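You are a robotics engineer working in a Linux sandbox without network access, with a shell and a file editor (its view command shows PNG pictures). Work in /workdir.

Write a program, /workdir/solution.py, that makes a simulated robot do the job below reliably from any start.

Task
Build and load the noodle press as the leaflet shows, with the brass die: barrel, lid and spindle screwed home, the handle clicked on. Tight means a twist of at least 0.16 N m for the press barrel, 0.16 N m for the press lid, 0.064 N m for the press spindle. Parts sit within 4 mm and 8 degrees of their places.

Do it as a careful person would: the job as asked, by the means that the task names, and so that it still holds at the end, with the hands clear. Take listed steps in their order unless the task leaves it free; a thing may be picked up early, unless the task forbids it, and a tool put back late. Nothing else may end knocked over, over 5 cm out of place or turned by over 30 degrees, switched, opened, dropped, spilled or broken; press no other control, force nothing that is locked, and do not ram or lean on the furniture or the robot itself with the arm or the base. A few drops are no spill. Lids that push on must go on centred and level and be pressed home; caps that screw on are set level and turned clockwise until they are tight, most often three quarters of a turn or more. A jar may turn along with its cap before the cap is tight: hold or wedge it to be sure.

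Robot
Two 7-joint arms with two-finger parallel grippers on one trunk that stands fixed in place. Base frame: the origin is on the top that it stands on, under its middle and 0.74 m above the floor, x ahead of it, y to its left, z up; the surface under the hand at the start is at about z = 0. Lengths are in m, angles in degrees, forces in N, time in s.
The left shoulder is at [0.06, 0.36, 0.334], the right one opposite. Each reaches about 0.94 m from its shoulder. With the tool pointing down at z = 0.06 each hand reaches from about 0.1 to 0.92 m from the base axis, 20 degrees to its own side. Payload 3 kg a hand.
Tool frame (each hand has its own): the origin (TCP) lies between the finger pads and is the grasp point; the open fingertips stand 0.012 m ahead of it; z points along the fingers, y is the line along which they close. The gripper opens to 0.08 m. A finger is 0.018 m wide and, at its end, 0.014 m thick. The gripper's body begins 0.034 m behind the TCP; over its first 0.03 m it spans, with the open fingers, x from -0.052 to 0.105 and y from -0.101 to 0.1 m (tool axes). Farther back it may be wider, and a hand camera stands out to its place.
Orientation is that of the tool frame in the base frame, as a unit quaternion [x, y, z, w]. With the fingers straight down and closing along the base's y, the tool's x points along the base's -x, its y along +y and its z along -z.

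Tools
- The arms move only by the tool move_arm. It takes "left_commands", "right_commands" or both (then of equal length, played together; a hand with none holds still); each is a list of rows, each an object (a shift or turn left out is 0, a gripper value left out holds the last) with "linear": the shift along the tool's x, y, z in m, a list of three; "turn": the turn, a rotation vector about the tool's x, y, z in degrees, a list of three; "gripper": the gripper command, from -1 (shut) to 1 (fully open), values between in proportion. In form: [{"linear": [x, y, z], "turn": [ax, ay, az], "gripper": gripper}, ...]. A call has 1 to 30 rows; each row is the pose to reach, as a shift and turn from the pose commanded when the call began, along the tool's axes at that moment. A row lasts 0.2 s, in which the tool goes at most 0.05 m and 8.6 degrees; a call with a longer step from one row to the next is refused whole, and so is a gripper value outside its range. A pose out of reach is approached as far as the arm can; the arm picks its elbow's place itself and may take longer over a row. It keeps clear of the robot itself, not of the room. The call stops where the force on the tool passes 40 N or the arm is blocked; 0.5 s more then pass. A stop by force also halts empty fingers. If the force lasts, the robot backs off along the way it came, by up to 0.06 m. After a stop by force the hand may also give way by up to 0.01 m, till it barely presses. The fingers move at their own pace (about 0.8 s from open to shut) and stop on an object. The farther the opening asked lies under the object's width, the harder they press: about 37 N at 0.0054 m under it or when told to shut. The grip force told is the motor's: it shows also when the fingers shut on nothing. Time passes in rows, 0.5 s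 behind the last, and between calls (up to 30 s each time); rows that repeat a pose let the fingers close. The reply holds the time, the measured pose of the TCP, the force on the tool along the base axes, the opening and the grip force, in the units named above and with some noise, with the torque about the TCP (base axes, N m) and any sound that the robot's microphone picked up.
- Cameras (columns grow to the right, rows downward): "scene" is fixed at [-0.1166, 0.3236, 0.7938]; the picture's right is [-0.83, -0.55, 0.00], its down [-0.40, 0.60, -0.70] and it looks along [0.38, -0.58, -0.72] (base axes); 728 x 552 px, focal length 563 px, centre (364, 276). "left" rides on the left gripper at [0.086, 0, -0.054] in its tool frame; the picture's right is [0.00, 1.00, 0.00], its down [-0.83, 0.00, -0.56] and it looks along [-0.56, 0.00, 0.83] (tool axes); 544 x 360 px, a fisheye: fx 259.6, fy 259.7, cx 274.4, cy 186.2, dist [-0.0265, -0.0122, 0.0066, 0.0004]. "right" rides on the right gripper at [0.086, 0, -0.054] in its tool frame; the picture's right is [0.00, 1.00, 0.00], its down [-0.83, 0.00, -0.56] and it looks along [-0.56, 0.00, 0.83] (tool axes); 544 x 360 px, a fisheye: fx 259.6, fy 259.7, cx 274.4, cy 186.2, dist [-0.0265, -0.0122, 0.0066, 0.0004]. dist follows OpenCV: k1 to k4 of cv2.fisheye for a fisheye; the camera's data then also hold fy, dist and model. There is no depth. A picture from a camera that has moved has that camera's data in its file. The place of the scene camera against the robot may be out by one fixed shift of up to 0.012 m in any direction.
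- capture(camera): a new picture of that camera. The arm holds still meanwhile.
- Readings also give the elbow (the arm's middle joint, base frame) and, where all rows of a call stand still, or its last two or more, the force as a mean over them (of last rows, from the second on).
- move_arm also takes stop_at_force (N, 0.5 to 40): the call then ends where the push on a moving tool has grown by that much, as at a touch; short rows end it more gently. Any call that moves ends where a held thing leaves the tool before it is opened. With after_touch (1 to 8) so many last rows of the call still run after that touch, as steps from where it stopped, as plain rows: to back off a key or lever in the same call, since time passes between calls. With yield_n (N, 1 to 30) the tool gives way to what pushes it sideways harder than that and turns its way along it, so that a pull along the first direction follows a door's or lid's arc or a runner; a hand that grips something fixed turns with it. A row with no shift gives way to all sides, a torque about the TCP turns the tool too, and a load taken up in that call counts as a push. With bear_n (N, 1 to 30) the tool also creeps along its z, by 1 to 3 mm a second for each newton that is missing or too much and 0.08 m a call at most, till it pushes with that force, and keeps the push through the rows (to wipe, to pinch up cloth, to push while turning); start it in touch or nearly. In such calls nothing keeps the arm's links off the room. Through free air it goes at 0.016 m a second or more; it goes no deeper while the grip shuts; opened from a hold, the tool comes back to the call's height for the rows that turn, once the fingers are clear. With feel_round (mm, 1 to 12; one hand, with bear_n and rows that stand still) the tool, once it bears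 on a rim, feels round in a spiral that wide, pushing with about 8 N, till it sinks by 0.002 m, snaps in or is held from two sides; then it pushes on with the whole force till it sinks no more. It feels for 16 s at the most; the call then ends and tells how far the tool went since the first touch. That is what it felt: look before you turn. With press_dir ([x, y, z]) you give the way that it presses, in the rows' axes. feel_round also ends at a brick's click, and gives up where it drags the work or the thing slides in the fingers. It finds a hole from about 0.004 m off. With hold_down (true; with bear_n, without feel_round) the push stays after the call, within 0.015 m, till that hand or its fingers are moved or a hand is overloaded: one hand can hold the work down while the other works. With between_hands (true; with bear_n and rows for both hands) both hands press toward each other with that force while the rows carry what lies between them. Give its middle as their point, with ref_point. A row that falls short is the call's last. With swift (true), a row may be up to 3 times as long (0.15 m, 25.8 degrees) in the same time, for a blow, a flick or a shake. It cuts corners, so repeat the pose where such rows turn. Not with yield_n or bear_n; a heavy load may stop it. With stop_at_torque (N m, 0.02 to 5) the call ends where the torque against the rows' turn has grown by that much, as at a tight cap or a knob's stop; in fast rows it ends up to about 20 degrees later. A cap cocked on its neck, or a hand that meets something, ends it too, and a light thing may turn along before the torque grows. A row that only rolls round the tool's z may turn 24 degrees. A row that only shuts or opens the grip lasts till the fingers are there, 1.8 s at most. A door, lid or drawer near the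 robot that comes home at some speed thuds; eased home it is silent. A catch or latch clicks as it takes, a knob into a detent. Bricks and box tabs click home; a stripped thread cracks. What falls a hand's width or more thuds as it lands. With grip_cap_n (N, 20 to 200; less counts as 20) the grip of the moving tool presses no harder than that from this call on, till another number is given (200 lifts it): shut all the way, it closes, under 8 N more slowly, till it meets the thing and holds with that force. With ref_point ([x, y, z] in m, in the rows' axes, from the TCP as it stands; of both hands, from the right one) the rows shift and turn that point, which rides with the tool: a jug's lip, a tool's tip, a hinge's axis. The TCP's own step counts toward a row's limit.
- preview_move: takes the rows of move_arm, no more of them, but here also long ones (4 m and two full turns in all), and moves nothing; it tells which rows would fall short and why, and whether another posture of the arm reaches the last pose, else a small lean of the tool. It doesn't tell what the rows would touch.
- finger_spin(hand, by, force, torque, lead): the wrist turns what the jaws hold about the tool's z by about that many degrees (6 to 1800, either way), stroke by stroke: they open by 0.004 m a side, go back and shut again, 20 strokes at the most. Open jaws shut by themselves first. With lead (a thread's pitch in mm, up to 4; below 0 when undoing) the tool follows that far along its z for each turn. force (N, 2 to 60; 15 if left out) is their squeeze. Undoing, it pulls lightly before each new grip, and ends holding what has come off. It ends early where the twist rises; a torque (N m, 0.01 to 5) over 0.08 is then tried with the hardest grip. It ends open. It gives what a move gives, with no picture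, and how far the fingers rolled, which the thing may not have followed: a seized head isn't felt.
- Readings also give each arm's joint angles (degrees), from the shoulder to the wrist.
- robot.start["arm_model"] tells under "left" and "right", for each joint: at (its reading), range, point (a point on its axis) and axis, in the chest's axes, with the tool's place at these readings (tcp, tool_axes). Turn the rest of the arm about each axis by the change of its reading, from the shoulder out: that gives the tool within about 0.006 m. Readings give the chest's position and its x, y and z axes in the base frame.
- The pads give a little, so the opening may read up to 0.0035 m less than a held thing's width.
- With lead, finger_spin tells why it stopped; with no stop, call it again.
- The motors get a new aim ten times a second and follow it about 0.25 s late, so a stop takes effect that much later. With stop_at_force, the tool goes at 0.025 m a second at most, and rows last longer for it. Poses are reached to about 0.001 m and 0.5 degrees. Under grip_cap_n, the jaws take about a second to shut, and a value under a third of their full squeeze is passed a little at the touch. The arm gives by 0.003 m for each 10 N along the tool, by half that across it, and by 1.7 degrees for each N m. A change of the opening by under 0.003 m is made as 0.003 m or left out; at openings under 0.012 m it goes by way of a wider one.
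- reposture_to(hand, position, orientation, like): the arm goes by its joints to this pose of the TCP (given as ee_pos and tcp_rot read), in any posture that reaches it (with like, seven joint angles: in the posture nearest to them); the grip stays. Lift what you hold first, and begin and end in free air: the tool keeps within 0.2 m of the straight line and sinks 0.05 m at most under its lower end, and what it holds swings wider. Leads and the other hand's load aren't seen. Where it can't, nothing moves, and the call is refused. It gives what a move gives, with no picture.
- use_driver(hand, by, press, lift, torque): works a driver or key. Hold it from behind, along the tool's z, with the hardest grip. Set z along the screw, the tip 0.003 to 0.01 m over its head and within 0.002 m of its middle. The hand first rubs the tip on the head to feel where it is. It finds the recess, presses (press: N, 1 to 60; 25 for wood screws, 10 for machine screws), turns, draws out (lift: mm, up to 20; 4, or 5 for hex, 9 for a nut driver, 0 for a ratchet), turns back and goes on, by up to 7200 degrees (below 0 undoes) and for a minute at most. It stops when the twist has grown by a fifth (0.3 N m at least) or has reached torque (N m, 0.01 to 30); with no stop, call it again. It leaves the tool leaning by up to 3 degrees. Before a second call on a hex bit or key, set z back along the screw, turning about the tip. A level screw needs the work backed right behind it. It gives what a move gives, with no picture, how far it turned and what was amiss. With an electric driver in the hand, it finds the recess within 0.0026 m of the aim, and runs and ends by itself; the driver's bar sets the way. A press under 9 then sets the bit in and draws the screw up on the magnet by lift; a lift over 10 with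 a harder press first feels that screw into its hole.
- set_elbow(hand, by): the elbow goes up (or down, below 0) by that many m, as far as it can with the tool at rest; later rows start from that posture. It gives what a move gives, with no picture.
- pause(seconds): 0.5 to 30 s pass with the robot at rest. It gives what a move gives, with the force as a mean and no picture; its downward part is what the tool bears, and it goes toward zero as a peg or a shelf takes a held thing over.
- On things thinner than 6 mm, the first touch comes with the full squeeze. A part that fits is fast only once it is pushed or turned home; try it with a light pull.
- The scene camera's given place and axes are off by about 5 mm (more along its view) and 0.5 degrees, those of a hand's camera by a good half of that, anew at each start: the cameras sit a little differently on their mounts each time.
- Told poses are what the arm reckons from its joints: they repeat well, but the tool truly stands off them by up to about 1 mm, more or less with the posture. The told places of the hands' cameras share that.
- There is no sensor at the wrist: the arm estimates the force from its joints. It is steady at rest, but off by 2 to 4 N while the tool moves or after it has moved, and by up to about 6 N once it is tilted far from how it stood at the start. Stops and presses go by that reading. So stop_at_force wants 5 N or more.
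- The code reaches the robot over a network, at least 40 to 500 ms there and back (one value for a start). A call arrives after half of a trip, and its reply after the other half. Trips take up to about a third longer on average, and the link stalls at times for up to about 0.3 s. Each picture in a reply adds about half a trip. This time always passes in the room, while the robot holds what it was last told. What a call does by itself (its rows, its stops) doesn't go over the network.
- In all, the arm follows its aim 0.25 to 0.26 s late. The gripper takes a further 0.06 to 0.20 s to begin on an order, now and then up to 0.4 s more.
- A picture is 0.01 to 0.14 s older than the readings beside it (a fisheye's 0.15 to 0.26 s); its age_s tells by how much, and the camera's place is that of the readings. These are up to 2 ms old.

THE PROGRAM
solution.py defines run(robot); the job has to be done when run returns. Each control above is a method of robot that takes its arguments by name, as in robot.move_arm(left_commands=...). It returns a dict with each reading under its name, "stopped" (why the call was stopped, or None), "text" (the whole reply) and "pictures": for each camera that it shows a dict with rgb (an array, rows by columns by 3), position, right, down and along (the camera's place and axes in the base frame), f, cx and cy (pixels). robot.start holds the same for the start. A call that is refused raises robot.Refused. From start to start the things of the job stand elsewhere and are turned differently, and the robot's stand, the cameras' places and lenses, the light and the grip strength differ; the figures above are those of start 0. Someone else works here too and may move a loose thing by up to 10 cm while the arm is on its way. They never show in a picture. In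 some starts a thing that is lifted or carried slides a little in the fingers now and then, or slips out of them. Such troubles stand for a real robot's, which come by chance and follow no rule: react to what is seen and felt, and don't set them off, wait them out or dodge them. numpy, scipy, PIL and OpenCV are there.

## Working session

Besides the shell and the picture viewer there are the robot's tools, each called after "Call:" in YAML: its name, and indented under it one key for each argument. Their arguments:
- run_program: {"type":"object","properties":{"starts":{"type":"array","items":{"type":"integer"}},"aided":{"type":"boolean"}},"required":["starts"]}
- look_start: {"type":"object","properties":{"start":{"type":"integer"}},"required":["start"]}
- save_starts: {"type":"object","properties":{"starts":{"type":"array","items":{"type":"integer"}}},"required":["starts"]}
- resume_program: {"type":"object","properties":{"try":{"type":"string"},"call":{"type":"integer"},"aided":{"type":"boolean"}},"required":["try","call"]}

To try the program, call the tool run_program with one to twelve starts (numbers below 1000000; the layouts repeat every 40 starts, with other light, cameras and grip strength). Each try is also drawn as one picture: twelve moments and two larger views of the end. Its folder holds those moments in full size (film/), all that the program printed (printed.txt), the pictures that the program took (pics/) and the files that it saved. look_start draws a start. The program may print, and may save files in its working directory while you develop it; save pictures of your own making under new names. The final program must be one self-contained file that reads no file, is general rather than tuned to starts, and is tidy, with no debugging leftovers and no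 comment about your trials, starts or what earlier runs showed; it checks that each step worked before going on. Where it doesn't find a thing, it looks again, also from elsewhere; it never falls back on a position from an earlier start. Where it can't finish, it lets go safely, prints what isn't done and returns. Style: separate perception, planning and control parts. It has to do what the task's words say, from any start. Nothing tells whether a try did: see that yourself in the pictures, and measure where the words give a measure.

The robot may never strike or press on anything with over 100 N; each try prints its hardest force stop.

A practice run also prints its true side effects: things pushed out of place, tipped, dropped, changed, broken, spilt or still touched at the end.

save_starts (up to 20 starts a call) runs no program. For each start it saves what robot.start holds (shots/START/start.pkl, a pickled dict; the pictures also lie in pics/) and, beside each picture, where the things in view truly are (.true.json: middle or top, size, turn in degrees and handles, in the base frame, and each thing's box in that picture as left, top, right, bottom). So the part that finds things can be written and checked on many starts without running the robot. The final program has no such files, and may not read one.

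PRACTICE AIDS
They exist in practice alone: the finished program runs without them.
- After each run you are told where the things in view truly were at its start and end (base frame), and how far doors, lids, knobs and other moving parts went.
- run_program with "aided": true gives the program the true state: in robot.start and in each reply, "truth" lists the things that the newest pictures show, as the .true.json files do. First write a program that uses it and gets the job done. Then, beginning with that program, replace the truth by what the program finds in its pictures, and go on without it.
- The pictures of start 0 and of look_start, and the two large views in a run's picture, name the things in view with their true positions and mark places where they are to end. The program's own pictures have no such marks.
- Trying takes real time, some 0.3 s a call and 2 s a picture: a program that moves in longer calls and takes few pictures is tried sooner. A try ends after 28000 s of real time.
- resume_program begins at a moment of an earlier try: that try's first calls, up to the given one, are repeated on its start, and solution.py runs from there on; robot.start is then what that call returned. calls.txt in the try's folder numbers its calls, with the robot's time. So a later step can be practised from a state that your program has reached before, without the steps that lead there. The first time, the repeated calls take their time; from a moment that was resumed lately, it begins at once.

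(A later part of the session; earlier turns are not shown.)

```bash
cd /workdir && sed -n 135,662p src/c_plan.py
```

```text
class Scene:
    """What is known of the table: the robot's own feet, the things of the job, and clutter."""

    WALL = 0.775   # how far ahead the table ends

    def __init__(self, shoulders):
        self.fixed = [drum(0.052, 0, 0.045), Cone((0.012, 0, 0.04), (-0.15, 0, 0.9), 0.036, 0.036),
                      Cone((-0.1, 0, 0.095), (0.072, 0, 0.095), 0.034, 0.034)]
        for x, y, _ in shoulders:
            self.fixed += [drum(0.092, 0, 0.16, at=(x, y)), drum(0.08, 0.16, 0.42, at=(x, y))]
        self.guards = [drum(0.107, 0.05, 0.16, at=(x, y)) for x, y, _ in shoulders]
        self.things = {}
        self.press = ["stand"]
        self.handled = set()   # the parts that have been picked up
        self.clutter = None

    def without(self, name):
        scene = copy(self)
        scene.things = {other: pose for other, pose in self.things.items() if other != name}
        return scene

    def on_axis(self, height, yaw=0.0):
        """An upright pose on the press's axis."""
        return frame((*self.things["stand"][:2, 3], height), turn(UP, yaw))

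    def over_press(self, pose, within=0.02):
        return distance(pose, self.on_axis(pose[2, 3])) < within

    def mount(self, name, pose):
        """Note that a part now sits on the press, as high and turned as in `pose`."""
        height = PARTS[name].home if name == "dough" else pose[2, 3]
        self.things[name] = self.on_axis(height, heading(pose[:3, 0]))
        self.press.append(name)

    def cones(self, names):
        return [cone for name in names if name in self.things
                for cone in cones_of(name, self.things[name])]

    def clearance(self, points, without=(), guarded=True):
        """For each group of points, the room to the nearest obstacle other than the table.  The
        guards are the berth that the robot gives its own feet."""
        cones = self.fixed + self.guards * guarded
        cones += self.cones(name for name in self.things if name not in without)
        if self.clutter is None:
            unknown = points[..., 2] - Clutter.TALLEST
        else:
            unknown = self.clutter.clearance(points)
        unknown = np.minimum(unknown, self.WALL - points[..., 0])
        return np.minimum(clearance_from(cones, points), unknown.min(axis=-1))

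    def palm_room(self, tools, without=()):
        """At each pose, the room between the hand's broad faces and the things, whose tips and
        rims could slip between any points that stand for the hand."""
        low, high = bounds(tools[:, :3, 3])
        points = np.vstack([apply(pose, surface_of(name)[::2]) for name, pose in self.things.items()
                            if name not in without] or [np.zeros((0, 3))])
        points = points[np.all((points > low - 0.18) & (points < high + 0.18), axis=1)]
        local = apply(np.linalg.inv(tools), points)
        return np.min([np.linalg.norm(np.maximum(np.abs(local - middle) - half, 0), axis=-1)
                       for middle, half in PALM], axis=(0, 2), initial=0.2)


@dataclass(frozen=True)
class Part:
    """How a part is held and where it goes.  The last heights are those of its underside."""
    width: float        # between the fingers
    bare: float         # the length of its lower end that the fingers leave free
    middles: tuple      # where along its axis it may be taken when it lies on its side
    wobble: float       # the tilt from which it still settles upright on the table
    rim: float          # where it would catch on the rim of what takes it
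    seat: float         # where the hand lets go of it
    home: float         # where it ends
    push: float         # the force with which it is set in
    pitch: float = 0.0  # of its thread, in millimetres
    torque: float = 0.0

    @property
    def thread(self):
        """The turn that takes it from its seat home."""
        return 360 * 1000 * (self.seat - self.home) / self.pitch


PARTS = {
    "die": Part(0.044, 0.006, (0.007,), 35, 0.072, 0.067, 0.067, 10),
    "barrel": Part(0.051, 0.063, (0.074, 0.058, 0.042), 8, 0.081, 0.068, 0.062, 7, 3, 0.4),
    "dough": Part(0.040, 0.046, (0.042, 0.030), 4, 0.154, 0.110, 0.081, 6),
    "piston": Part(0.044, 0.011, (0.013,), 25, 0.154, 0.144, 0.141, 10),
    "lid": Part(0.058, 0.008, (0.015,), 25, 0.154, 0.149, 0.143, 7, 3, 0.4),
    "spindle": Part(0.020, 0.068, (0.079,), 0, 0.180, 0.179, 0.167, 6, 4, 0.2),
    "handle": Part(0.026, 0.004, (), 42, 0.267, 0.254, 0.253, 14),
}
HANDLE_YAW = 90.0
GRIP_WIDTH = 0.02    # of the handle's grips, by which it is taken where its hub can't be
STARTING_TURN = 150
STUB_SLIDE = 0.027   # how much lower the spindle hangs by its stub than by its hexagon


@dataclass
class Grasp:
    arm: object
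    name: str
    tool: np.ndarray
    in_hand: np.ndarray
    width: float
    opening: float
    cost: float
    view: View = None   # of the part in the fingers, before it was lifted
    dangles: bool = False   # whether the spindle has slid down until the fingers caught its stub

    @property
    def steady(self):
        """Whether the part can be pushed into its place without swivelling between the pads."""
        offset = abs(self.in_hand[:3, 3] @ self.in_hand[:3, 0])
        return self.name != "handle" or offset < (0.04 if abs(self.in_hand[1, 2]) > 0.9 else 0.015)

    @property
    def style(self):
        """What all grasps share that hold a part in the same way but for a turn about its axis."""
        axis, place = self.in_hand[:3, 2], self.in_hand[:3, 3]
        return (self.arm.name, self.name, *np.rint(20 * axis), *np.rint(500 * place))


@dataclass
class Transfer:
    """One grasp and where it takes the part: onto the press, or to another pose on the table."""
    grasp: Grasp
    goal: np.ndarray
    rest: np.ndarray = None   # how it then comes to lie, if on the table


@dataclass
class Shove:
    """A shift of a part along the table, with the fingertips behind it or on its top."""
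    arm: object
    tool: np.ndarray
    shift: np.ndarray
    on_top: bool


class Planner:
    """Chooses arms, grasps, viewpoints and routes that keep clear of everything in the scene."""

    LEAST_ROOM = 0.003
    LEAST_MARGIN = 4.0
    HOVER = 0.06
    SHOVE_OPENING = 0.018
    SHOVE_LEANS = (0, 20, -20, 35, -35, 46, -50, 55, -59, -68)
    HEIGHTS = np.arange(0.03, 0.43, 0.01)
    OPEN = np.array([0.42, 0.2])   # a place where the left arm has room all round

    def __init__(self, scene, arms):
        self.scene, self.arms = scene, arms
        self.failures = []   # poses at which taking or shoving a part has not worked
        self.barred = {arm: [] for arm in arms}   # tool poses that an arm has found no way to

    def doubt(self, pose):
        """The cost of trying a pose again; what has failed twice is not tried any more."""
        count = sum(alike(pose, failure, 0.012, 20) for failure in self.failures)
        return 2 * count if count < 2 else np.inf

    @staticmethod
    def burden(arm):
        """The points of the hand and of what it holds, and the name of that."""
        points, grasp = hand_points(arm.gap), arm.grasp
        if grasp is None:
            return points, ()
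        return np.vstack([points, apply(grasp.in_hand, surface_of(grasp.name))]), (grasp.name,)

    def hand_room(self, tools, points, without):
        return np.minimum(self.scene.clearance(apply(tools, points), without),
                          self.scene.palm_room(tools, without))

    def room(self, arm, tools, joints, points, without=()):
        """At each pose: the room around these points of the hand and around the arm, and the
        height of the lowest of them."""
        placed, links = apply(tools, points), arm.kinematics.links(joints)[:, 5:]
        shoulder = [arm.kinematics.other_shoulder]
        rest = np.minimum(self.scene.clearance(links, without), clearance_from(shoulder, links))
        rooms = [self.hand_room(tools, points, without), clearance_from(shoulder, placed),
                 rest - LINK_RADIUS + 0.02, self.elbow_room(arm, joints, (0,))]
        return (np.min(rooms, axis=0),
                np.minimum(placed[..., 2].min(axis=1), links[..., 2].min(axis=1) - LINK_RADIUS))

    def elbow_room(self, arm, joints, sags=(-55, -30, 0, 30, 55)):
        """The room between the forearm and the press, wherever the arm may put its elbow."""
        forearm = arm.kinematics.forearm(joints, sags)
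        return clearance_from(self.scene.cones(self.scene.press), forearm) - LINK_RADIUS - 0.01

    def rate(self, arm, tools, points, without=(), hover=HOVER, lengthwise=False):
        """The cost of working at each pose and of coming to it, from above or along the fingers;
        infinite where unfit."""
        costs = np.full(len(tools), np.inf)
        backs = hover * np.where(lengthwise, -tools[:, :3, 2], UP)
        fit = np.flatnonzero(apply(tools, points)[..., 2].min(axis=1) > 0.0015)
        for share in (0, 0.25, 0.5, 0.75):
            passed = shifted(tools[fit], share * backs[fit])
            fit = fit[self.hand_room(passed, points, without) > self.LEAST_ROOM]
        if len(fit):
            stages = np.concatenate([tools[fit], shifted(tools[fit], backs[fit])])
            joints, margin = arm.kinematics.solve(stages)
            room, lowest = self.room(arm, stages, joints, points, without)
            margin, room, lowest = (values.reshape(2, -1).min(axis=0)
                                    for values in (margin, room, lowest))
            lean = np.arccos(np.clip(-tools[fit, 2, 2], -1, 1))
            elbow, wrist = joints[:len(fit), [3, 6]].T
            cost = (0.012 / np.clip(room, 1e-4, 0.03) + 12 / np.clip(margin, 0.01, 30)
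                    + np.abs(wrist + 45) / 500 + np.maximum(elbow - 145, 0) / 50)
            cost += lean * (1 + lean)
            cost += np.clip(3 - arm.kinematics.passing_room(joints[:len(fit)]) / 0.03, 0, 1.5)
            cost += np.clip(1 - self.elbow_room(arm, joints[:len(fit)]) / 0.03, 0, 1.5)
            good = (room > self.LEAST_ROOM) & (margin > self.LEAST_MARGIN) & (lowest > 0.0015)
            costs[fit[good]] = cost[good]
        for pose in self.barred[arm]:
            costs += 3 * ((np.linalg.norm(tools[:, :3, 3] - pose[:3, 3], axis=1) < 0.08)
                          & (np.sum(tools[:, :3, :3] * pose[:3, :3], axis=(1, 2)) > 2.8))
        return costs

    def viewpoint(self, arm, target, reach, yaw, lean=0.0, spread=180):
        """The fit pose nearest to this yaw and lean whose camera has `target` `reach` ahead."""
        choices = np.array([(swing, tip) for swing in range(-spread, spread + 1, 15)
                            for tip in (0, -15, 15, -30, 30)])
        tools = np.array([frame(target, hand_axes(yaw + swing, lean + tip))
                          @ frame(-CAMERA_PLACE - reach * CAMERA_SIGHT) for swing, tip in choices])
        costs = self.rate(arm, tools, hand_points(arm.gap), hover=0.01)
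        costs += np.abs(choices) @ (1 / 60, 1 / 12)
        return tools[np.argmin(costs)] if np.isfinite(costs.min()) else None

    def grip_poses(self, pose, step):
        """Tool poses that take the handle by one of its grips."""
        bar, rolls, leans = pose[:3, 0], (0, 10, -10), range(-40, 41, step + 5)
        if pose[2, 2] < -0.7:
            rolls, leans = (0,), (30, -30, 42, -42)
        return [frame(apply(pose, (along, 0, 0.0125)),
                      turn(bar, roll) @ hand_axes(heading(way * bar), lean))
                for along in (0.03, -0.03, 0.06, -0.06) for way in (1, -1)
                for roll in rolls for lean in leans]

    def grasp_poses(self, name, pose, step):
        """Tool poses that take a part, at every `step` degrees of the hand's yaw and lean."""
        part, axis = PARTS[name], pose[:3, 2]
        leans = np.arange(-60, 61, step)
        if abs(axis[2]) < 0.7:
            return [frame(apply(pose, along * UP) + lift * UP,
                          hand_axes(heading(axis) + flip, lean))
                    for along in part.middles for flip in (0, 180) for lean in leans
                    for lift in {0, 0.008 * propped(name, pose)}]
        yaws = {"handle": (0, 180), "spindle": range(0, 360, 60)}.get(name, np.arange(0, 360, step))
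        poses = []
        for lean in leans[np.abs(leans) <= 45]:
            dip = apply(frame(axes=hand_axes(0, lean)), finger_points(0))[:, 2].min()
            along = part.bare - dip if axis[2] > 0 else min(0.014, KINDS[name].height / 2)
            poses += [frame(apply(pose, along * UP), hand_axes(heading(pose[:3, 0]) + yaw, lean))
                      for yaw in yaws]
        return poses

    def blind(self, name, tools):
        """At which of these poses something would hide a part in the fingers from the camera."""
        others = self.scene.cones(other for other in self.scene.things if other != name)
        return clearance_from(others, apply(tools, np.linspace(CAMERA_PLACE, (0, 0, 0), 8))) < 0

    def grasps(self, name, pose, step=15, spares=(0.018, 0.010), by_grip=False):
        """The fit grasps on a part at `pose`: the best of each style, the best first."""
        by_grip = name == "handle" and (by_grip or pose[2, 2] < 0.7)
        found, width = [], GRIP_WIDTH if by_grip else PARTS[name].width
        for spare in spares:
            opening = min(width + spare, 0.08)
            tools = np.array(self.grip_poses(pose, step) if by_grip
                             else self.grasp_poses(name, pose, step))
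            lowest = apply(tools, finger_points(opening))[..., 2].min(axis=1)
            tools[:, 2, 3] += np.maximum(0.0025 - lowest, 0)
            tools = tools[clearance_from(cones_of(name, pose), apply(tools, HAND_BODY)) > 0.001]
            tools = tools[~self.blind(name, tools)]
            doubts = [self.doubt(tool) + 50 * by_grip * distance(tool, pose) for tool in tools]
            for arm in self.arms:
                costs = self.rate(arm, tools, hand_points(opening), (name,))
                costs = costs + 0.012 / spare + doubts
                found += [Grasp(arm, name, tool, np.linalg.inv(tool) @ pose, width, opening, cost)
                          for tool, cost in zip(tools, costs) if np.isfinite(cost)]
        styles = {}
        for grasp in sorted(found, key=lambda grasp: grasp.cost):
            styles.setdefault(grasp.style, grasp)
        return list(styles.values())

    def allows(self, grasp, planned):
        """Whether a grasp is still fit now that it has been corrected from its planned pose."""
        if not alike(grasp.tool, planned, 0.015, 12):
            return False
        cost = self.rate(grasp.arm, grasp.tool[None], hand_points(grasp.opening), (grasp.name,))[0]
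        return np.isfinite(cost) or alike(grasp.tool, planned, 0.005, 6)

    def seat(self, grasp):
        """The best pose on the press for a part that is held this way, and its cost."""
        name, part, yaws = grasp.name, PARTS[grasp.name], np.arange(0, 360, 15)
        poses = np.array([self.scene.on_axis(part.seat, yaw) for yaw in yaws])
        tools = poses @ np.linalg.inv(grasp.in_hand)
        costs = self.rate(grasp.arm, tools, hand_points(grasp.width + 0.012),
                          [*self.scene.press, name], hover=part.rim - part.seat + 0.03)
        press = self.scene.cones(self.scene.press)
        costs[clearance_from(press, apply(tools, finger_points(grasp.width))) < 0.0002] = np.inf
        costs[clearance_from(press, apply(tools, HAND_BODY)) < 0.005] = np.inf
        if name == "spindle":
            costs = np.max([np.roll(costs, ahead) for ahead in range(STARTING_TURN // 15 + 2)], 0)
        if name == "handle":
            costs += np.abs(wrap(yaws - HANDLE_YAW, 180)) / 30
        return poses[np.argmin(costs)], costs.min()

    def from_above(self, name, arms):
        """An arm and an upright tool pose for it that takes a part where it sits on the press."""
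        pose = self.scene.things[name]
        height = max(pose[2, 3], PARTS[name].rim - 0.04) + PARTS[name].bare + FINGERTIP
        yaws = heading(pose[:3, 0]) + np.arange(0, 360, 180 if name == "handle" else 15)
        place = self.scene.on_axis(height)[:3, 3]
        tools, choices = np.array([frame(place, hand_axes(yaw)) for yaw in yaws]), []
        for rank, arm in enumerate(arms):
            costs = self.rate(arm, tools, hand_points(0.08), self.scene.press, hover=0.05)
            costs += 0.5 * rank + np.array([angle_between(tool, arm.aim) for tool in tools]) / 1000
            choices.append((costs.min(), rank, arm, tools[np.argmin(costs)]))
        cost, _, arm, tool = min(choices)
        if not np.isfinite(cost):
            raise Trouble(f"neither hand gets at the {name} on the press")
        return arm, tool

    def straight_to_press(self, grasps):
        """The best transfer with one of these grasps that ends on the press, or None."""
        best, least = None, np.inf
        for grasp in grasps:
            if grasp.steady and grasp.cost + 0.8 < least:
                goal, cost = self.seat(grasp)
                if grasp.cost + cost < least:
                    best, least = Transfer(grasp, goal), grasp.cost + cost
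        return best

    def spots(self, name, near, count=8):
        """Places on the bare table with much room around them, the best first."""
        places = box_points(np.arange(0.16, 0.56, 0.02), np.arange(-0.5, 0.51, 0.02), (0.008,))
        places = places[self.scene.clutter.bare(places)]
        room = self.scene.clearance(places[:, None], (name,))
        merit = np.where(room > 0.045, np.minimum(room, 0.13), -np.inf)
        merit -= 0.04 * np.linalg.norm(places - near, axis=1)
        chosen = []
        while len(chosen) < count and np.isfinite(merit.max()):
            chosen.append(places[np.argmax(merit)])
            merit[np.linalg.norm(places - chosen[-1], axis=1) < 0.09] = -np.inf
        return chosen

    def attitudes(self, grasp):
        """Ways to tip the held part and let go, each as: how many quarter turns from upright it
        then rests, its axes when let go, its axes at rest, and a cost."""
        name, pose = grasp.name, grasp.tool @ grasp.in_hand
        if name == "handle" and pose[2, 2] < -0.7:   # it goes end over end, and topples at the last
            for swing in (105, -105, 115, -115, 125, -125):
                held, settled = (turn(pose[:3, 1], angle) @ pose[:3, :3] for angle in (swing, 180))
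                yield 0, held, settled, (180 - abs(swing)) / 15
            return
        pivot = pose[:3, 0] if name == "handle" else grasp.tool[:3, 1]
        now = np.degrees(np.arctan2(np.cross(UP, pose[:3, 2]) @ pivot, pose[2, 2]))
        for rest in KINDS[name].rests:
            wobble = PARTS[name].wobble if rest == 0 or name == "handle" else 6
            for angle in {wrap(rest), wrap(-rest)}:
                swing = wrap(angle - now)
                if abs(swing) < 100 and rest < abs(now) + 20:
                    for short in np.unique(np.linspace(0, wobble * (abs(swing) > 45), 4)):
                        yield (round(rest / 90), turn(pivot, swing - np.sign(swing) * short)
                               @ pose[:3, :3], turn(pivot, swing) @ pose[:3, :3], short / 15)

    def lay_downs(self, grasp, spots):
        """Fit ways to set the held part on these spots, each as: its quarter turns from upright,
        a cost, its pose when let go, and its pose at rest."""
        name, yaws, ways = grasp.name, range(0, 360, 30), []
        points = np.vstack([hand_points(grasp.opening), apply(grasp.in_hand, surface_of(name))])
        for quarters, held, settled, penalty in self.attitudes(grasp):
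            poses = np.array([on_table(name, turn(UP, yaw) @ held, spot)
                              for spot in spots for yaw in yaws])
            tools = poses @ np.linalg.inv(grasp.in_hand)
            drop = max(0.003 - apply(tools[0], hand_points(grasp.opening))[:, 2].min(), 0)
            if drop > 0.0006 * PARTS[name].wobble:
                continue
            costs = self.rate(grasp.arm, shifted(tools, (drop + 0.002) * UP), points, (name,))
            for index, row in enumerate(costs.reshape(len(spots), -1)):
                pose = shifted(poses[index * len(yaws) + np.argmin(row)], drop * UP)
                rest = on_table(name, pose[:3, :3] @ held.T @ settled, spots[index])
                ways.append((quarters, row.min() + penalty + 100 * drop + 0.1 * index, pose, rest))
        return sorted((way for way in ways if np.isfinite(way[1])), key=lambda way: way[:2])

    def way_down(self, grasp):
        """Where to lay a long part that can't be stood up again, foot first, to take it anew."""
        name, arm = grasp.name, grasp.arm
        slanted = [hand_axes(yaw, lean) @ grasp.in_hand[:3, :3]
                   for yaw in range(0, 360, 30) for lean in range(-60, 61, 15)]
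        poses = np.array([on_table(name, axes, spot) for spot in self.spots(name, arm.aim[:3, 3])
                          for axes in slanted if 0 < axes[2, 2] < 0.6]).reshape(-1, 4, 4)
        tools = shifted(poses @ np.linalg.inv(grasp.in_hand), 0.002 * UP)
        costs = self.rate(arm, tools, *self.burden(arm)) if len(tools) else []
        ways = [Transfer(grasp, poses[index], resting(
                    name, KINDS[name].rests[0], heading(poses[index, :3, 2]) + 90,
                    middle_of(name, poses[index])))
                for index in np.argsort(costs)[:16] if np.isfinite(costs[index])]
        if not ways:
            raise Trouble(f"there is no place to lay the {name} down")
        return next((way for way in ways if self.straight_to_press(
            self.grasps(name, way.rest, spares=(0.018,)))), ways[0])

    def sweeps(self, name, shifts, without=()):
        """Which of these shifts a part can make from where it is without running into anything."""
        skin = apply(self.scene.things[name], surface_of(name))
        stages = np.linspace(0 * shifts, shifts, 9)[:, :, None]
        room = self.scene.clearance(skin + stages, (name, *without), guarded=False)
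        return np.all(room > np.minimum(room[0] - 0.003, 0.002), axis=0)

    def transfer(self, name):
        """The next move that brings a part on toward the press, or None if it can't be taken."""
        pose = self.scene.things[name]
        if pose[2, 3] < 0.05 and not self.sweeps(name, 0.1 * UP[None], ("block", "saucer"))[0]:
            return None
        spots = self.spots(name, pose[:3, 3])
        passes = [{}, {"step": 5, "spares": (0.007,)}]
        if name == "handle":
            passes.append({"step": 5, "spares": (0.01,), "by_grip": True})
        for options in passes:
            grasps = self.grasps(name, pose, **options)
            direct = self.straight_to_press(grasps)
            if direct:
                return direct
            ways = [(quarters, grasp.cost + cost, Transfer(grasp, goal, rest))
                    for grasp in grasps[:16]
                    for quarters, cost, goal, rest in self.lay_downs(grasp, spots)[:6]]
            for quarters, _, transfer in sorted(ways, key=lambda way: way[:2])[:12]:
                if 0 < quarters < round(tilt_of(pose) / 90) or self.straight_to_press(
                        self.grasps(name, transfer.rest, spares=(0.018,))):
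                    return transfer
        return None

    def shoves(self, name, shift):
        """Yields each arm's best way to give a part this shift, with its cost."""
        pose, way = self.scene.things[name], unit(shift)
        skin, points = apply(pose, surface_of(name)), hand_points(self.SHOVE_OPENING)
        top = np.append(middle_of(name, pose)[:2], skin[:, 2].max())
        swings, leans, _ = box_points(range(0, 360, 30), self.SHOVE_LEANS, (0,)).T
        shorts = FINGERTIP + 0.015 * (leans < -55)   # reaching in flat, only to its near side
        above = np.array([frame(top, hand_axes(heading(way) + swing, lean)) @ frame(-short * UP)
                          for swing, lean, short in zip(swings, leans, shorts)])
        fingers = apply(above, finger_points(self.SHOVE_OPENING))
        above[:, 2, 3] += top[2] - fingers[..., 2].min(axis=1)
        backward = (skin @ way).min() - (fingers @ way).max(axis=1) - 0.006
        behind = shifted(above, np.outer(backward, way) - 0.6 * top[2] * UP)
        askew = 0.7 * (swings % 180 > 0) + 0.8 * (swings % 90 > 0)
        in_the_way = clearance_from(cones_of(name, pose), apply(behind, points)) < 0.003
        rolls = 45 < tilt_of(pose) < 135 and abs(way @ pose[:3, 2]) < 0.95
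        tools = np.concatenate([behind, above])
        doubts = np.concatenate([np.where(in_the_way, np.inf, askew), askew + (9 if rolls else 2)])
        for arm in self.arms:
            costs = doubts + sum(self.rate(arm, shifted(tools, share * shift), points, (name,),
                                           lengthwise=True) for share in (0, 0.5, 1)) / 1.5
            best = np.argmin(costs)
            yield costs[best], Shove(arm, tools[best], shift, best >= len(behind))

    def shove(self, name):
        """How to get a hemmed-in part into the open, in a way that has not been tried here."""
        pose = self.scene.things[name]
        lengthwise = heading(pose[:3, 2 if tilt_of(pose) > 45 else 0])
        shifts = np.array([reach * level(lengthwise + swing)
                           for swing in range(0, 360, 30) for reach in (0.035, 0.065, 0.1)])
        shifts = shifts[self.sweeps(name, shifts)]
        attempts = [frame(pose[:3, 3], turn(UP, heading(shift))) for shift in shifts]
        outlooks = []
        for shift, attempt in zip(shifts, attempts):
            after = shifted(pose, shift)
            room = self.scene.clearance(apply(after, surface_of(name)), (name,))
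            grasps = self.grasps(name, after, spares=(0.018,))
            outlooks.append((grasps[0].cost if grasps else 10) - 30 * min(room, 0.05)
                            + 2 * self.doubt(attempt))
        best, least = None, np.inf
        for index in np.argsort(outlooks):
            if outlooks[index] + 2 < least:
                for cost, shove in self.shoves(name, shifts[index]):
                    if outlooks[index] + cost < least:
                        best, least = (shove, attempts[index]), outlooks[index] + cost
        if best is None:
            raise Trouble(f"the {name} can't be taken where it lies")
        self.failures.append(best[1])
        return best[0]

    def ascent(self, arm, pose, slants):
        """The postures on a straight way up from a pose, at each of HEIGHTS or as high as the arm
        gets.  The way slants out toward the open, by the first of `slants` that gets it up."""
        rises = np.maximum(self.HEIGHTS - pose[2, 3], 0)[:, None]
        outward = unit(np.append(self.OPEN * (1, arm.side) - pose[:2, 3], 0))
        best, highest = None, -np.inf
        for slant in slants:
            tools = shifted(np.tile(pose, (len(rises), 1, 1)), rises * (UP + slant * outward))
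            joints, margin = arm.kinematics.solve(tools)
            room, _ = self.room(arm, tools, joints, *self.burden(arm))
            free = np.cumprod((margin > 1) & (room > min(room[0] - 0.001, self.LEAST_ROOM))).sum()
            if free and tools[free - 1, 2, 3] > highest + 0.03:
                best = joints[np.minimum(np.arange(len(joints)), free - 1)]
                highest = tools[free - 1, 2, 3]
            if highest > 0.24:
                break
        return best

    def route(self, arm, goal, slants):
        """Up, across and down to `goal`, as low as is safe: the postures that begin and end the
        way across, or None if there is no free way."""
        firsts, lasts = self.ascent(arm, arm.aim, slants), self.ascent(arm, goal, slants)
        if lasts is None:
            return None
        if firsts is None or np.abs(firsts[0] - arm.joints)[[4, 6]].max() > 150:
            firsts = [arm.joints] * len(lasts)
        best, most = None, -np.inf
        for first, last in zip(firsts[::3], lasts[::3]):
            joints = np.linspace(first, last, 24)
            room = np.min([*self.room(arm, arm.kinematics.tools(joints), joints, *self.burden(arm)),
                           self.elbow_room(arm, joints)], axis=0)
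            wanted = min(0.03, room[0] - 0.002, room[-1] - 0.002)
            score = min(room.min() - wanted, 0) + min(room.min() - 0.02, 0)
            if score > most + 1e-4 and room.min() > min(room[0] - 0.001, self.LEAST_ROOM):
                best, most = (first, last), score
            if score == 0:
                break
        return best

    def staging(self, arm, pose):
        """A pose high up in the open, if possible near this one and turned like it."""
        places = np.linspace((*pose[:2, 3], 0.4), (*self.OPEN * (1, arm.side), 0.4), 5)
        tools = np.array([frame(place, axes)
                          for axes in (pose[:3, :3], hand_axes(0)) for place in places])
        costs = self.rate(arm, tools, *self.burden(arm), hover=0.0)
        return tools[np.argmin(costs + np.arange(len(tools)) / 5)]
```

```bash
cd /workdir && cat dev/mk.sh; cat dev/x_pics.py; cat /tmp/f.py; echo ----; cat /tmp/g.py; ls dev | head -80
```

```text
#!/bin/sh
cd /workdir; cat src/*.py dev/trace.py $1 > solution.py; python3 -c "import solution"

# dev only: go on from a run of the final build, rebuilding the survey from its pictures (dev/resume.json: run, name, at, short)
def _restore(robot):
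    import json,glob
    cfg=json.load(open('/workdir/dev/resume.json')); r='/workdir/runs/'+cfg['run'].replace(':','_start'); k=int(r.split('start')[1])
    st=pickle.load(open('/workdir/shots/%d/start.pkl'%(k%20),'rb'))
    robot.start.setdefault('arm_model',st['arm_model']); robot.start.setdefault('chest position',st['chest position'])
    J=_J['job']=Job(robot); rel={}; files={}
    for a in J.arms:
        p=st['pictures'][a.name]; cam=frame(p['position'],Rotation.from_matrix(np.stack([p['right'],p['down'],p['along']],1)).as_matrix())
        rel[a.name]=np.linalg.inv(cam)@frame(st[a.name+'_ee_pos'],Rotation.from_quat(st[a.name+'_tcp_rot']).as_matrix())
        files[a.name]=sorted(glob.glob(r+'/pics/*_%s.json'%a.name),key=lambda f:int(f.split('/')[-1].split('_')[0]))[1:]
    def view_from(arm,pose):
        f=files[arm.name].pop(0); p=json.load(open(f)); p['rgb']=cv2.imread(f[:-4]+'png')[...,::-1]
        cam=frame(p['position'],Rotation.from_matrix(np.stack([p['right'],p['down'],p['along']],1)).as_matrix())
        for a in J.arms: a.parked=a is not arm
        return View(p,arm.eye,cam@rel[arm.name],0.08)
    gap=Arm.gap; Arm.gap=0.08
    J.lookout.view_from=view_from; J.lookout.survey(); del J.lookout.view_from; Arm.gap=gap
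    for a in J.arms: a.parked=bool(np.abs(a.joints-a.PARKED).max()<12)
    for n in PARTS:
        if n==cfg['name']: break
        J.scene.mount(n,J.scene.on_axis(PARTS[n].home))
    if 'at' in cfg: J.scene.things[cfg['name']][:2,3]=cfg['at']
    if 'hold' in cfg:
        a=J.mover.ready_first[0]; a.grasp=Grasp(a,cfg['name'],a.pose,np.linalg.inv(a.pose)@J.scene.on_axis(cfg['hold']),PARTS[cfg['name']].width,.076,1)
    return J,cfg
def _body(J,cfg):
    names=list(PARTS)
    try: J.recover(cfg['name'])
    except Trouble: pass
    for n in names[names.index(cfg['name']):][:cfg.get('count',9)]: J.fit(n)
def run(robot):
    J,cfg=_restore(robot); _J['name']=cfg['name']
    try:
        try: _body(J,cfg); print('done')
        except Trouble as t: print('Stopped',t)
        if cfg.get("withdraw",1): J.withdraw()
    finally:
        _t('END'); pickle.dump(_LOG,open('log.pkl','wb'))
import sys,json,glob,pickle,cv2,numpy as np,types
src=''.join(open(f).read() for f in sorted(glob.glob('/workdir/src/*.py')))
exec(src)
r='/workdir/runs/099_start417'; st=pickle.load(open('/workdir/shots/17/start.pkl','rb'))
robot=types.SimpleNamespace(start=st,Refused=Exception); J=Job(robot); rel={}; files={}
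for a in J.arms:
    p=st['pictures'][a.name]; cam=frame(p['position'],Rotation.from_matrix(np.stack([p['right'],p['down'],p['along']],1)).as_matrix())
    rel[a.name]=np.linalg.inv(cam)@a.pose
    files[a.name]=sorted(glob.glob(r+'/pics/*_%s.json'%a.name),key=lambda f:int(f.split('/')[-1].split('_')[0]))[1:]
def load(f,gap=0.08):
    arm=J.arms['right' in f]; p=json.load(open(f)); p['rgb']=cv2.imread(f[:-4]+'png')[...,::-1]
    cam=frame(p['position'],Rotation.from_matrix(np.stack([p['right'],p['down'],p['along']],1)).as_matrix())
    return View(p,arm.eye,cam@rel[arm.name],gap)
def view_from(arm,pose):
    for a in J.arms: a.parked=a is not arm
    return load(files[arm.name].pop(0))
J.lookout.view_from=view_from; J.lookout.survey()
for n in list(PARTS)[:5]: J.scene.mount(n,J.scene.on_axis(PARTS[n].home))
def V(*ids): return [load(glob.glob(r+'/pics/%03d_*.json'%i)[0],0.025) for i in ids]
def show(tag,s): print(tag,'%.2f sup %.2f fill %.2f free %.2f odds %.2f'%(s.score,s.support,s.fill,s.free,s.odds),np.round(middle_of('spindle',s.pose),3),round(tilt_of(s.pose)),round(heading(s.pose[:3,2])),flush=True)
F=J.lookout.finder
if __name__=='__main__':
    show('near',F.find('spindle',Chart(V(383,387),(0.28,-0.12),(0.2,0.2))))
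    a=V(383,387,396,399,402,405,413,416,419,422); show('sweep1',F.find('spindle',Chart(a)))
    a+=V(425,428,431,435,442,445,448,451); s=F.find('spindle',Chart(a)); show('sweep2',s)
    J.scene.things['spindle']=s.pose; m=middle_of('spindle',s.pose)
    s=F.find('spindle',Chart(V(455),m,(0.12,0.12)),s.pose); show('confirm',s)
    s=F.find('spindle',Chart(V(459,462),m,(0.2,0.2))); show('search',s)
----
__name__='x'; exec(open('/tmp/f.py').read())
J.scene.handled.add('spindle')
a=V(383,387,396,399,402,405,413,416,419,422); show('sweep1',F.find('spindle',Chart(a)))
a+=V(425,428,431,435,442,445,448,451); s=F.find('spindle',Chart(a)); show('sweep2',s)
for ids,m,h in (((455,),(0.39,0.66),.12),((459,462),(0.5,0.65),.2),((466,),(0.5,0.65),.12),((499,),(0.45,0.62),.12),((507,510),(0.5,0.6),.2),((552,),(0.5,0.65),.12)):
    show(str(ids),F.find('spindle',Chart(V(*ids),m,(h,h))))
C=J.scene.clutter
for c in ('steel','brass','red','blue','walnut','cream'): C.shows(c,np.zeros((1,3)))
cv2.imwrite('/workdir/v/a.png',np.vstack([np.hstack([255*(C.colours[c]>0.5)[::-1,::-1].astype(np.uint8)//2+60*(k%2) for k,c in enumerate(cs)]) for cs in (('steel','brass','red'),('blue','walnut','cream'))]).astype(np.uint8))
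L=pickle.load(open('/workdir/runs/100_start417/log.pkl','rb'))
print([t for t in L[4]['truth'] if t['name']=='press spindle'])
base0.py
c1.py
c2.py
c3.py
c4.py
collect1.py
crop.py
ed.py
env.py
final_090.py
final_098.py
fit0.py
h1.py
h2.py
h3.py
h4.py
h5.py
kin.py
lay.py
lib.py
logs.py
mk.sh
o1.py
o2.py
o3.py
o4.py
o5.py
o6.py
p1.py
p2.py
p3.py
p4.py
p5.py
p6.py
q1.py
q10.py
q11.py
q12.py
q13.py
q14.py
q15.py
q16.py
q17.py
q2.py
q3.py
q4.py
q5.py
q6.py
q7.py
q8.py
q9.py
r1.py
r10.py
r11.py
r11.sh
r2.py
r3.py
r4.py
r5.py
r6.py
r7.py
r8.py
r9.py
reg.py
resume.json
rig.py
s1.py
s2.py
s3.py
s4.py
s5.py
s6.py
s7.py
sheet.py
show.py
soft_sum.py
st1.py
st2.py
sum.sh
t1.py
```

```bash
cd /workdir && cat runs/099_start417/printed.txt | head -20; sed -n 322,385p runs/099_start417/calls.txt | cut -c1-170; cat src/d_control.py
```

```text
Trying again, as the die slipped out of the fingers.
Trying again, as the barrel slipped out of the fingers.
Trying again, as the spindle has slid down between the fingers.
Trying again, as the spindle slipped out of the fingers.
Trying again, as the spindle keeps turning up elsewhere.
Trying again, as the fingers did not get hold of the spindle.
Trying again, as the spindle does not sit between the fingers as it should.
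Trying again, as the fingers did not get hold of the spindle.
Trying again, as the fingers did not get hold of the spindle.
Trying again, as the left arm did not get through: stopped in row 14 (left hand): the force on the tool passed its limit at 40 N (the readings are from after the stop); the commanded pose is now the measured one.
Trying again, as the fingers did not get hold of the spindle.
Stopped, as the spindle could not be fitted.
Not fitted: spindle, handle.
322 776.9 s pause
323 778.2 s pause
324 779.6 s pause
325 780.9 s pause
326 782.1 s pause
327 783.4 s pause
328 784.7 s pause
329 786.0 s pause
330 787.2 s move_arm
331 788.7 s move_arm
332 789.2 s preview_move
333 792.4 s move_arm
334 792.7 s capture
335 793.3 s preview_move
336 798.7 s move_arm
337 799.0 s capture
338 800.4 s preview_move
339 805.8 s move_arm
340 806.1 s capture
341 806.6 s preview_move
342 812.0 s move_arm
343 812.3 s capture
344 813.4 s preview_move
345 818.4 s move_arm
346 818.7 s capture
347 819.2 s preview_move
348 822.8 s move_arm
349 823.1 s capture
350 823.6 s preview_move
351 827.3 s move_arm
352 827.5 s capture
353 828.1 s preview_move
354 831.7 s move_arm
355 832.0 s capture
356 832.6 s preview_move
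357 837.8 s move_arm
358 841.3 s reposture_to
359 844.8 s reposture_to
360 845.2 s preview_move
361 850.4 s move_arm
362 850.7 s capture
363 851.2 s preview_move
364 854.8 s move_arm
365 855.1 s capture
366 855.6 s preview_move
367 859.2 s move_arm
368 859.5 s capture
369 860.0 s preview_move
370 863.6 s move_arm
371 863.9 s capture
372 867.0 s preview_move
373 872.8 s move_arm
374 873.1 s capture
375 873.6 s preview_move
376 877.2 s move_arm
377 877.5 s capture
378 878.0 s preview_move
379 881.6 s move_arm
380 881.9 s capture
381 882.4 s preview_move
382 886.0 s move_arm
383 886.3 s capture
384 886.9 s preview_move
385 891.0 s move_arm


# =============================================================================================
# Control
# =============================================================================================

class Link:
    """The robot, with its latest readings."""

    def __init__(self, robot):
        self.robot = robot
        self.readings = dict(robot.start)

    def call(self, tool, **arguments):
        try:
            reply = getattr(self.robot, tool)(**arguments)
        except self.robot.Refused as refusal:
            raise Trouble(f"{tool} was refused: {refusal}") from None
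        if "left_ee_pos" in reply:
            self.readings = reply
        return reply


def eased(steps):
    """Fractions of a way that takes `steps` full steps, with shorter ones at both ends."""
    count = int(np.ceil(steps)) + 2
    speeds = np.minimum(1.0, (np.minimum(np.arange(count), np.arange(count)[::-1]) + 1) / 3)
    return np.cumsum(speeds) / speeds.sum()


def straight_path(start, goal, step=0.04, turn_step=7.5):
    swing = Rotation.from_matrix(start[:3, :3].T @ goal[:3, :3]).as_rotvec(degrees=True)
    steps = max(distance(start, goal) / step, np.linalg.norm(swing) / turn_step)
    return [frame((1 - t) * start[:3, 3] + t * goal[:3, 3], start[:3, :3] @ turn(swing, t))
            for t in eased(steps)]


class Arm:
    """One arm with its hand and camera.  Keeps track of the pose that it was last told to hold."""

    ROWS_PER_CALL = 30
    MOST_FORCE_NOISE = 8
    PARKED = np.array([0.0, -30.0, -90.0, 110.0, -30.0, 70.0, -45.0])

    def __init__(self, link, name):
        self.link, self.name = link, name
        self.kinematics = Kinematics(link.robot.start, name)
        self.side = self.kinematics.side
        self.eye = Eye()
        self.grasp = None
        self.aim = self.pose
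        self.parked = False

    def reading(self, key):
        return self.link.readings[f"{self.name}_{key}"]

    @property
    def pose(self):
        axes = Rotation.from_quat(self.reading("tcp_rot")).as_matrix()
        return frame(self.reading("ee_pos"), axes)

    @property
    def joints(self):
        return np.array(self.reading("joint angles"))

    @property
    def gap(self):
        return self.reading("finger_gap")

    def holds(self):
        """Whether the fingers press on something; a light squeeze may not show in every reading."""
        for _ in range(3):
            if self.gap > 0.008 and self.reading("finger_force") > 0.5:
                return True
            self.link.call("pause", seconds=0.5)
        return False

    def check_hold(self):
        grasp = self.grasp
        if grasp and not self.holds():
            raise Trouble(f"the {grasp.name} slipped out of the fingers")
        if grasp and grasp.name == "spindle" and self.gap < 0.015 and not grasp.dangles:
            grasp.dangles, grasp.in_hand = True, grasp.in_hand @ frame(-STUB_SLIDE * UP)
            raise Trouble("the spindle has slid down between the fingers")

    def rows(self, poses):
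        steps = np.linalg.inv(self.aim) @ np.asarray(poses)
        turns = Rotation.from_matrix(steps[:, :3, :3]).as_rotvec(degrees=True)
        for before, rotation in zip(turns, turns[1:]):
            if np.linalg.norm(rotation - before) > 180:   # carry on past half a turn
                rotation -= 360 * unit(rotation)
        return [{"linear": step[:3, 3].tolist(), "turn": rotation.tolist()}
                for step, rotation in zip(steps, turns)]

    def send(self, rows, **options):
        return self.link.call("move_arm", **{f"{self.name}_commands": rows}, **options)

    def reaches(self, poses):
        """Whether the robot itself expects to get along these poses."""
        picks = np.unique(np.linspace(0, len(poses) - 1, self.ROWS_PER_CALL).round().astype(int))
        rows = self.rows(np.asarray(poses)[picks])
        return "fall short" not in self.link.call(
            "preview_move", **{f"{self.name}_commands": rows})["text"]

    def follow(self, poses, **options):
        """Go along the poses, one a row.  Returns why the arm stopped early, or None."""
        while len(poses):
            batch, poses = poses[:self.ROWS_PER_CALL], poses[self.ROWS_PER_CALL:]
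            reply = self.send(self.rows(batch), **options)
            stopped, self.aim = reply["stopped"], np.array(batch[-1])
            if "out of reach" in reply["text"] and not alike(self.aim, self.pose, 0.003, 2):
                stopped = stopped or "the arm fell short"
            if stopped:
                self.aim = self.pose
            self.check_hold()
            if stopped and "left the tool" in stopped:
                nearest = np.argmin([distance(pose, self.aim) + angle_between(pose, self.aim) / 200
                                     for pose in batch])
                poses = [*batch[nearest:], *poses]
            elif stopped:
                return stopped
        return None

    def glide(self, poses):
        """Go along the poses through free air, and come to rest."""
        stopped = self.follow([*poses, *poses[-1:]])
        if stopped:
            raise Trouble(f"the {self.name} arm did not get through: {stopped}")

    def move(self, goal, step=0.04):
        self.glide(straight_path(self.aim, goal, step))

    def move_exactly(self, goal):
        for _ in range(3):
            self.move(goal, 0.02)
            if alike(goal, self.pose, 0.0007, 0.7):
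                return
            self.aim = self.pose

    def rise(self, height):
        self.move(shifted(self.aim, height * UP), 0.02)

    def caught(self, height):
        """Rise by feel to this height.  Returns whether something held the hand back."""
        return self.feel(height, 15, step=0.004)

    def back_off(self, height):
        """Rise by up to this height.  Returns whether the arm got there."""
        return not self.follow(straight_path(self.aim, shifted(self.aim, height * UP), 0.02))

    def feel(self, height, force, step=0.001):
        """Go up or down to this height, unless the force grows first.  Returns whether it did."""
        start, way = self.aim, height - self.aim[2, 3]
        shares = np.linspace(0, 1, int(abs(way) / step) + 2)[1:]
        stopped = self.follow([shifted(start, share * way * UP) for share in (*shares, 1)],
                              stop_at_force=force)
        if stopped and "row's line" in stopped:
            self.aim = shifted(start, (self.pose[2, 3] - start[2, 3]) * UP)
        return bool(stopped)

    def tug(self):
        """Whether what the fingers hold stays where it is under a light pull."""
        start, height = self.aim, self.pose[2, 3]
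        fast = self.feel(start[2, 3] + 0.006, 7) or self.pose[2, 3] < height + 0.002
        self.move(start)
        return fast

    def ease(self, goal):
        """Go slowly to a pose, unless something firm stops it.  Returns whether it got there."""
        return not self.follow(straight_path(self.aim, goal, 0.005), stop_at_force=12)

    def descend(self, goal):
        """Come straight down to a pose from just above, with the fingers open."""
        self.move_exactly(shifted(goal, 0.045 * UP))
        if self.feel(goal[2, 3], 12, step=0.005):
            raise Trouble(f"the {self.name} hand met something on its way down")
        self.move_exactly(goal)

    def reposture(self, joints):
        goal = self.kinematics.tools([joints])[0]
        self.link.call("reposture_to", hand=self.name, position=goal[:3, 3].tolist(),
                       orientation=Rotation.from_matrix(goal[:3, :3]).as_quat().tolist(),
                       like=joints.tolist())
        self.aim = self.pose
        self.check_hold()

    def unwind(self):
        """Change a nearly singular posture, whose force readings jump, for the plain one."""
        if self.kinematics.force_noise(self.joints) > self.MOST_FORCE_NOISE:
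            pose = self.aim
            self.rise(0.06)
            with suppress(Trouble):
                self.reposture(self.kinematics.posture(self.aim))
            self.move(pose)

    def raise_elbow(self):
        self.link.call("set_elbow", hand=self.name, by=0.2)
        self.aim = self.pose

    def swing(self, first, last):
        """The tool's poses as the arm swings from one posture to another, gently at both ends."""
        tools = self.kinematics.tools(np.linspace(first, last, 12))
        steps = 11 * max(max(distance(a, b) / 0.045, angle_between(a, b) / 7.5)
                         for a, b in zip(tools, tools[1:]))
        return self.kinematics.tools(first + np.append(0, eased(steps))[:, None] * (last - first))

    def open_to(self, opening):
        self.grasp = None
        self.send([{"gripper": float(np.clip(opening / 0.04 - 1, -1, 1))}])

    def release(self, opening, height):
        """Open and rise; if one finger is under the part, draw back from it first."""
        self.open_to(opening)
        if abs(self.aim[2, 1]) > 0.1:
            self.move(self.aim @ frame(-0.03 * UP), 0.01)
        self.rise(height)

    def grip(self, width):
        self.open_to(0.0)
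        return self.holds() and abs(self.gap - width) < 0.0045

    def grip_softly(self, width, squeeze):
        """Take hold of something that dents, asking for no more than this squeeze.

        Jaws that touch a thing close a little farther than asked, which is hold enough.  So they
        are asked for ever so slightly less each time, until that happens.
        """
        for opening in np.arange(width - 0.001, width - squeeze, -0.00025):
            self.open_to(width + 0.006)
            self.open_to(opening)
            if 0.0007 < opening - self.gap < 0.0028 and self.gap < width - 0.002:
                self.open_to(self.gap)
                if self.holds():
                    return True
        self.open_to(width + 0.006)
        return False

    def orbit(self, point, degrees, force):
        """Turn clockwise about the vertical through a point, pushing down all the while."""
        down = -self.aim[2, :3]
        rows = [{"turn": (angle * down).tolist()} for angle in np.linspace(0, degrees, 30)[1:]]
        self.send(rows, ref_point=apply(np.linalg.inv(self.aim), point).tolist(),
                  bear_n=force, press_dir=down.tolist())
        self.aim = self.pose
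        self.check_hold()

    def feel_round(self, force):
        """Push down and feel round in a spiral.  Returns whether that found a seat."""
        reply = self.send([{}], bear_n=force, feel_round=4, press_dir=(-self.aim[2, :3]).tolist())
        self.aim = self.pose
        self.check_hold()
        return "held from two sides" in (reply["stopped"] or "")

    def wipe(self, shift, force):
        """Shift the tool sideways, pushing down all the while."""
        rows = self.rows([shifted(self.aim, share * shift) for share in eased(20)])
        self.send(rows, bear_n=force, press_dir=(-self.aim[2, :3]).tolist())
        self.aim = self.pose

    def spin(self, degrees, pitch, torque):
        """Screw what is between the fingers, and raise the elbow, which sags with every stroke.
        Returns whether it went tight."""
        self.grasp = None
        reply = self.link.call("finger_spin", hand=self.name, by=round(degrees), force=20,
                               lead=pitch, torque=torque)
        self.raise_elbow()
        return "torque asked for" in (reply["stopped"] or "")

    def view(self):
        picture = self.link.call("capture", camera=self.name)["pictures"][self.name]
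        return View(picture, self.eye, self.pose, self.gap)


class Mover:
    """Takes one hand at a time along planned routes, with the other arm folded out of the way."""

    SAFE_HEIGHT = 0.34
    SLANTS = (0.0, 0.6, 1.5)

    def __init__(self, planner, arms):
        self.planner, self.arms = planner, arms

    @property
    def ready_first(self):
        """The arms, the one that is already out first."""
        return sorted(self.arms, key=lambda arm: arm.parked)

    @staticmethod
    def home(arm):
        return frame((0.42, 0.44 * arm.side, 0.36), hand_axes(0))

    def travel(self, arm, goal):
        for other in self.arms:
            if other is not arm:
                self.park(other)
        if arm.parked:
            arm.reposture(arm.kinematics.posture(self.home(arm)))
            arm.parked = False
        self.drive(arm, goal)

    def drive(self, arm, goal):
        """Go to a pose; where there is no direct way, by a change of posture high in the open."""
        if self.cross(arm, goal):
            return
        if not self.cross(arm, self.planner.staging(arm, arm.aim)):
            self.climb(arm)
        arm.reposture(arm.kinematics.posture(self.planner.staging(arm, goal)))
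        if not self.cross(arm, goal):
            self.planner.barred[arm].append(goal)
            raise Trouble(f"there is no free way for the {arm.name} arm")

    def ways(self, arm, goal):
        """Yields free ways to a pose, the most direct first, each in two legs: across, and down."""
        if alike(arm.aim, goal, 0.015, 10):
            yield [], straight_path(arm.aim, goal)
        for first in range(len(self.SLANTS)):
            postures = self.planner.route(arm, goal, self.SLANTS[first:])
            if postures is not None:
                swing = arm.swing(*postures)
                across = [*straight_path(arm.aim, swing[0]), *swing[1:]]
                yield across, straight_path(swing[-1], goal)

    def cross(self, arm, goal):
        """Go to a pose by a free way that the arm can follow.  Returns whether there is one."""
        for across, down in self.ways(arm, goal):
            if arm.reaches(across + down):
                if self.planner.elbow_room(arm, arm.kinematics.posture(goal)[None]) < 0.04:
                    arm.glide(across)
                    arm.raise_elbow()
                    arm.glide(down)
                else:
                    arm.glide(across + down)
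                return True
        return False

    def climb(self, arm):
        """Feel a way up from a tight spot: straight, along the fingers, or slanting toward home."""
        for way in [UP, UP, -arm.aim[:3, 2], unit((self.home(arm) - arm.aim)[:3, 3])] * 2:
            if arm.aim[2, 3] < self.SAFE_HEIGHT:
                arm.follow(straight_path(arm.aim, shifted(arm.aim, 0.1 * way), 0.02),
                           stop_at_force=15)
        if arm.aim[2, 3] < self.SAFE_HEIGHT - 0.1:
            raise Trouble(f"the {arm.name} arm does not get clear")

    def park(self, arm):
        if not arm.parked:
            self.drive(arm, self.home(arm))
            arm.reposture(arm.PARKED)
            arm.parked = True
```

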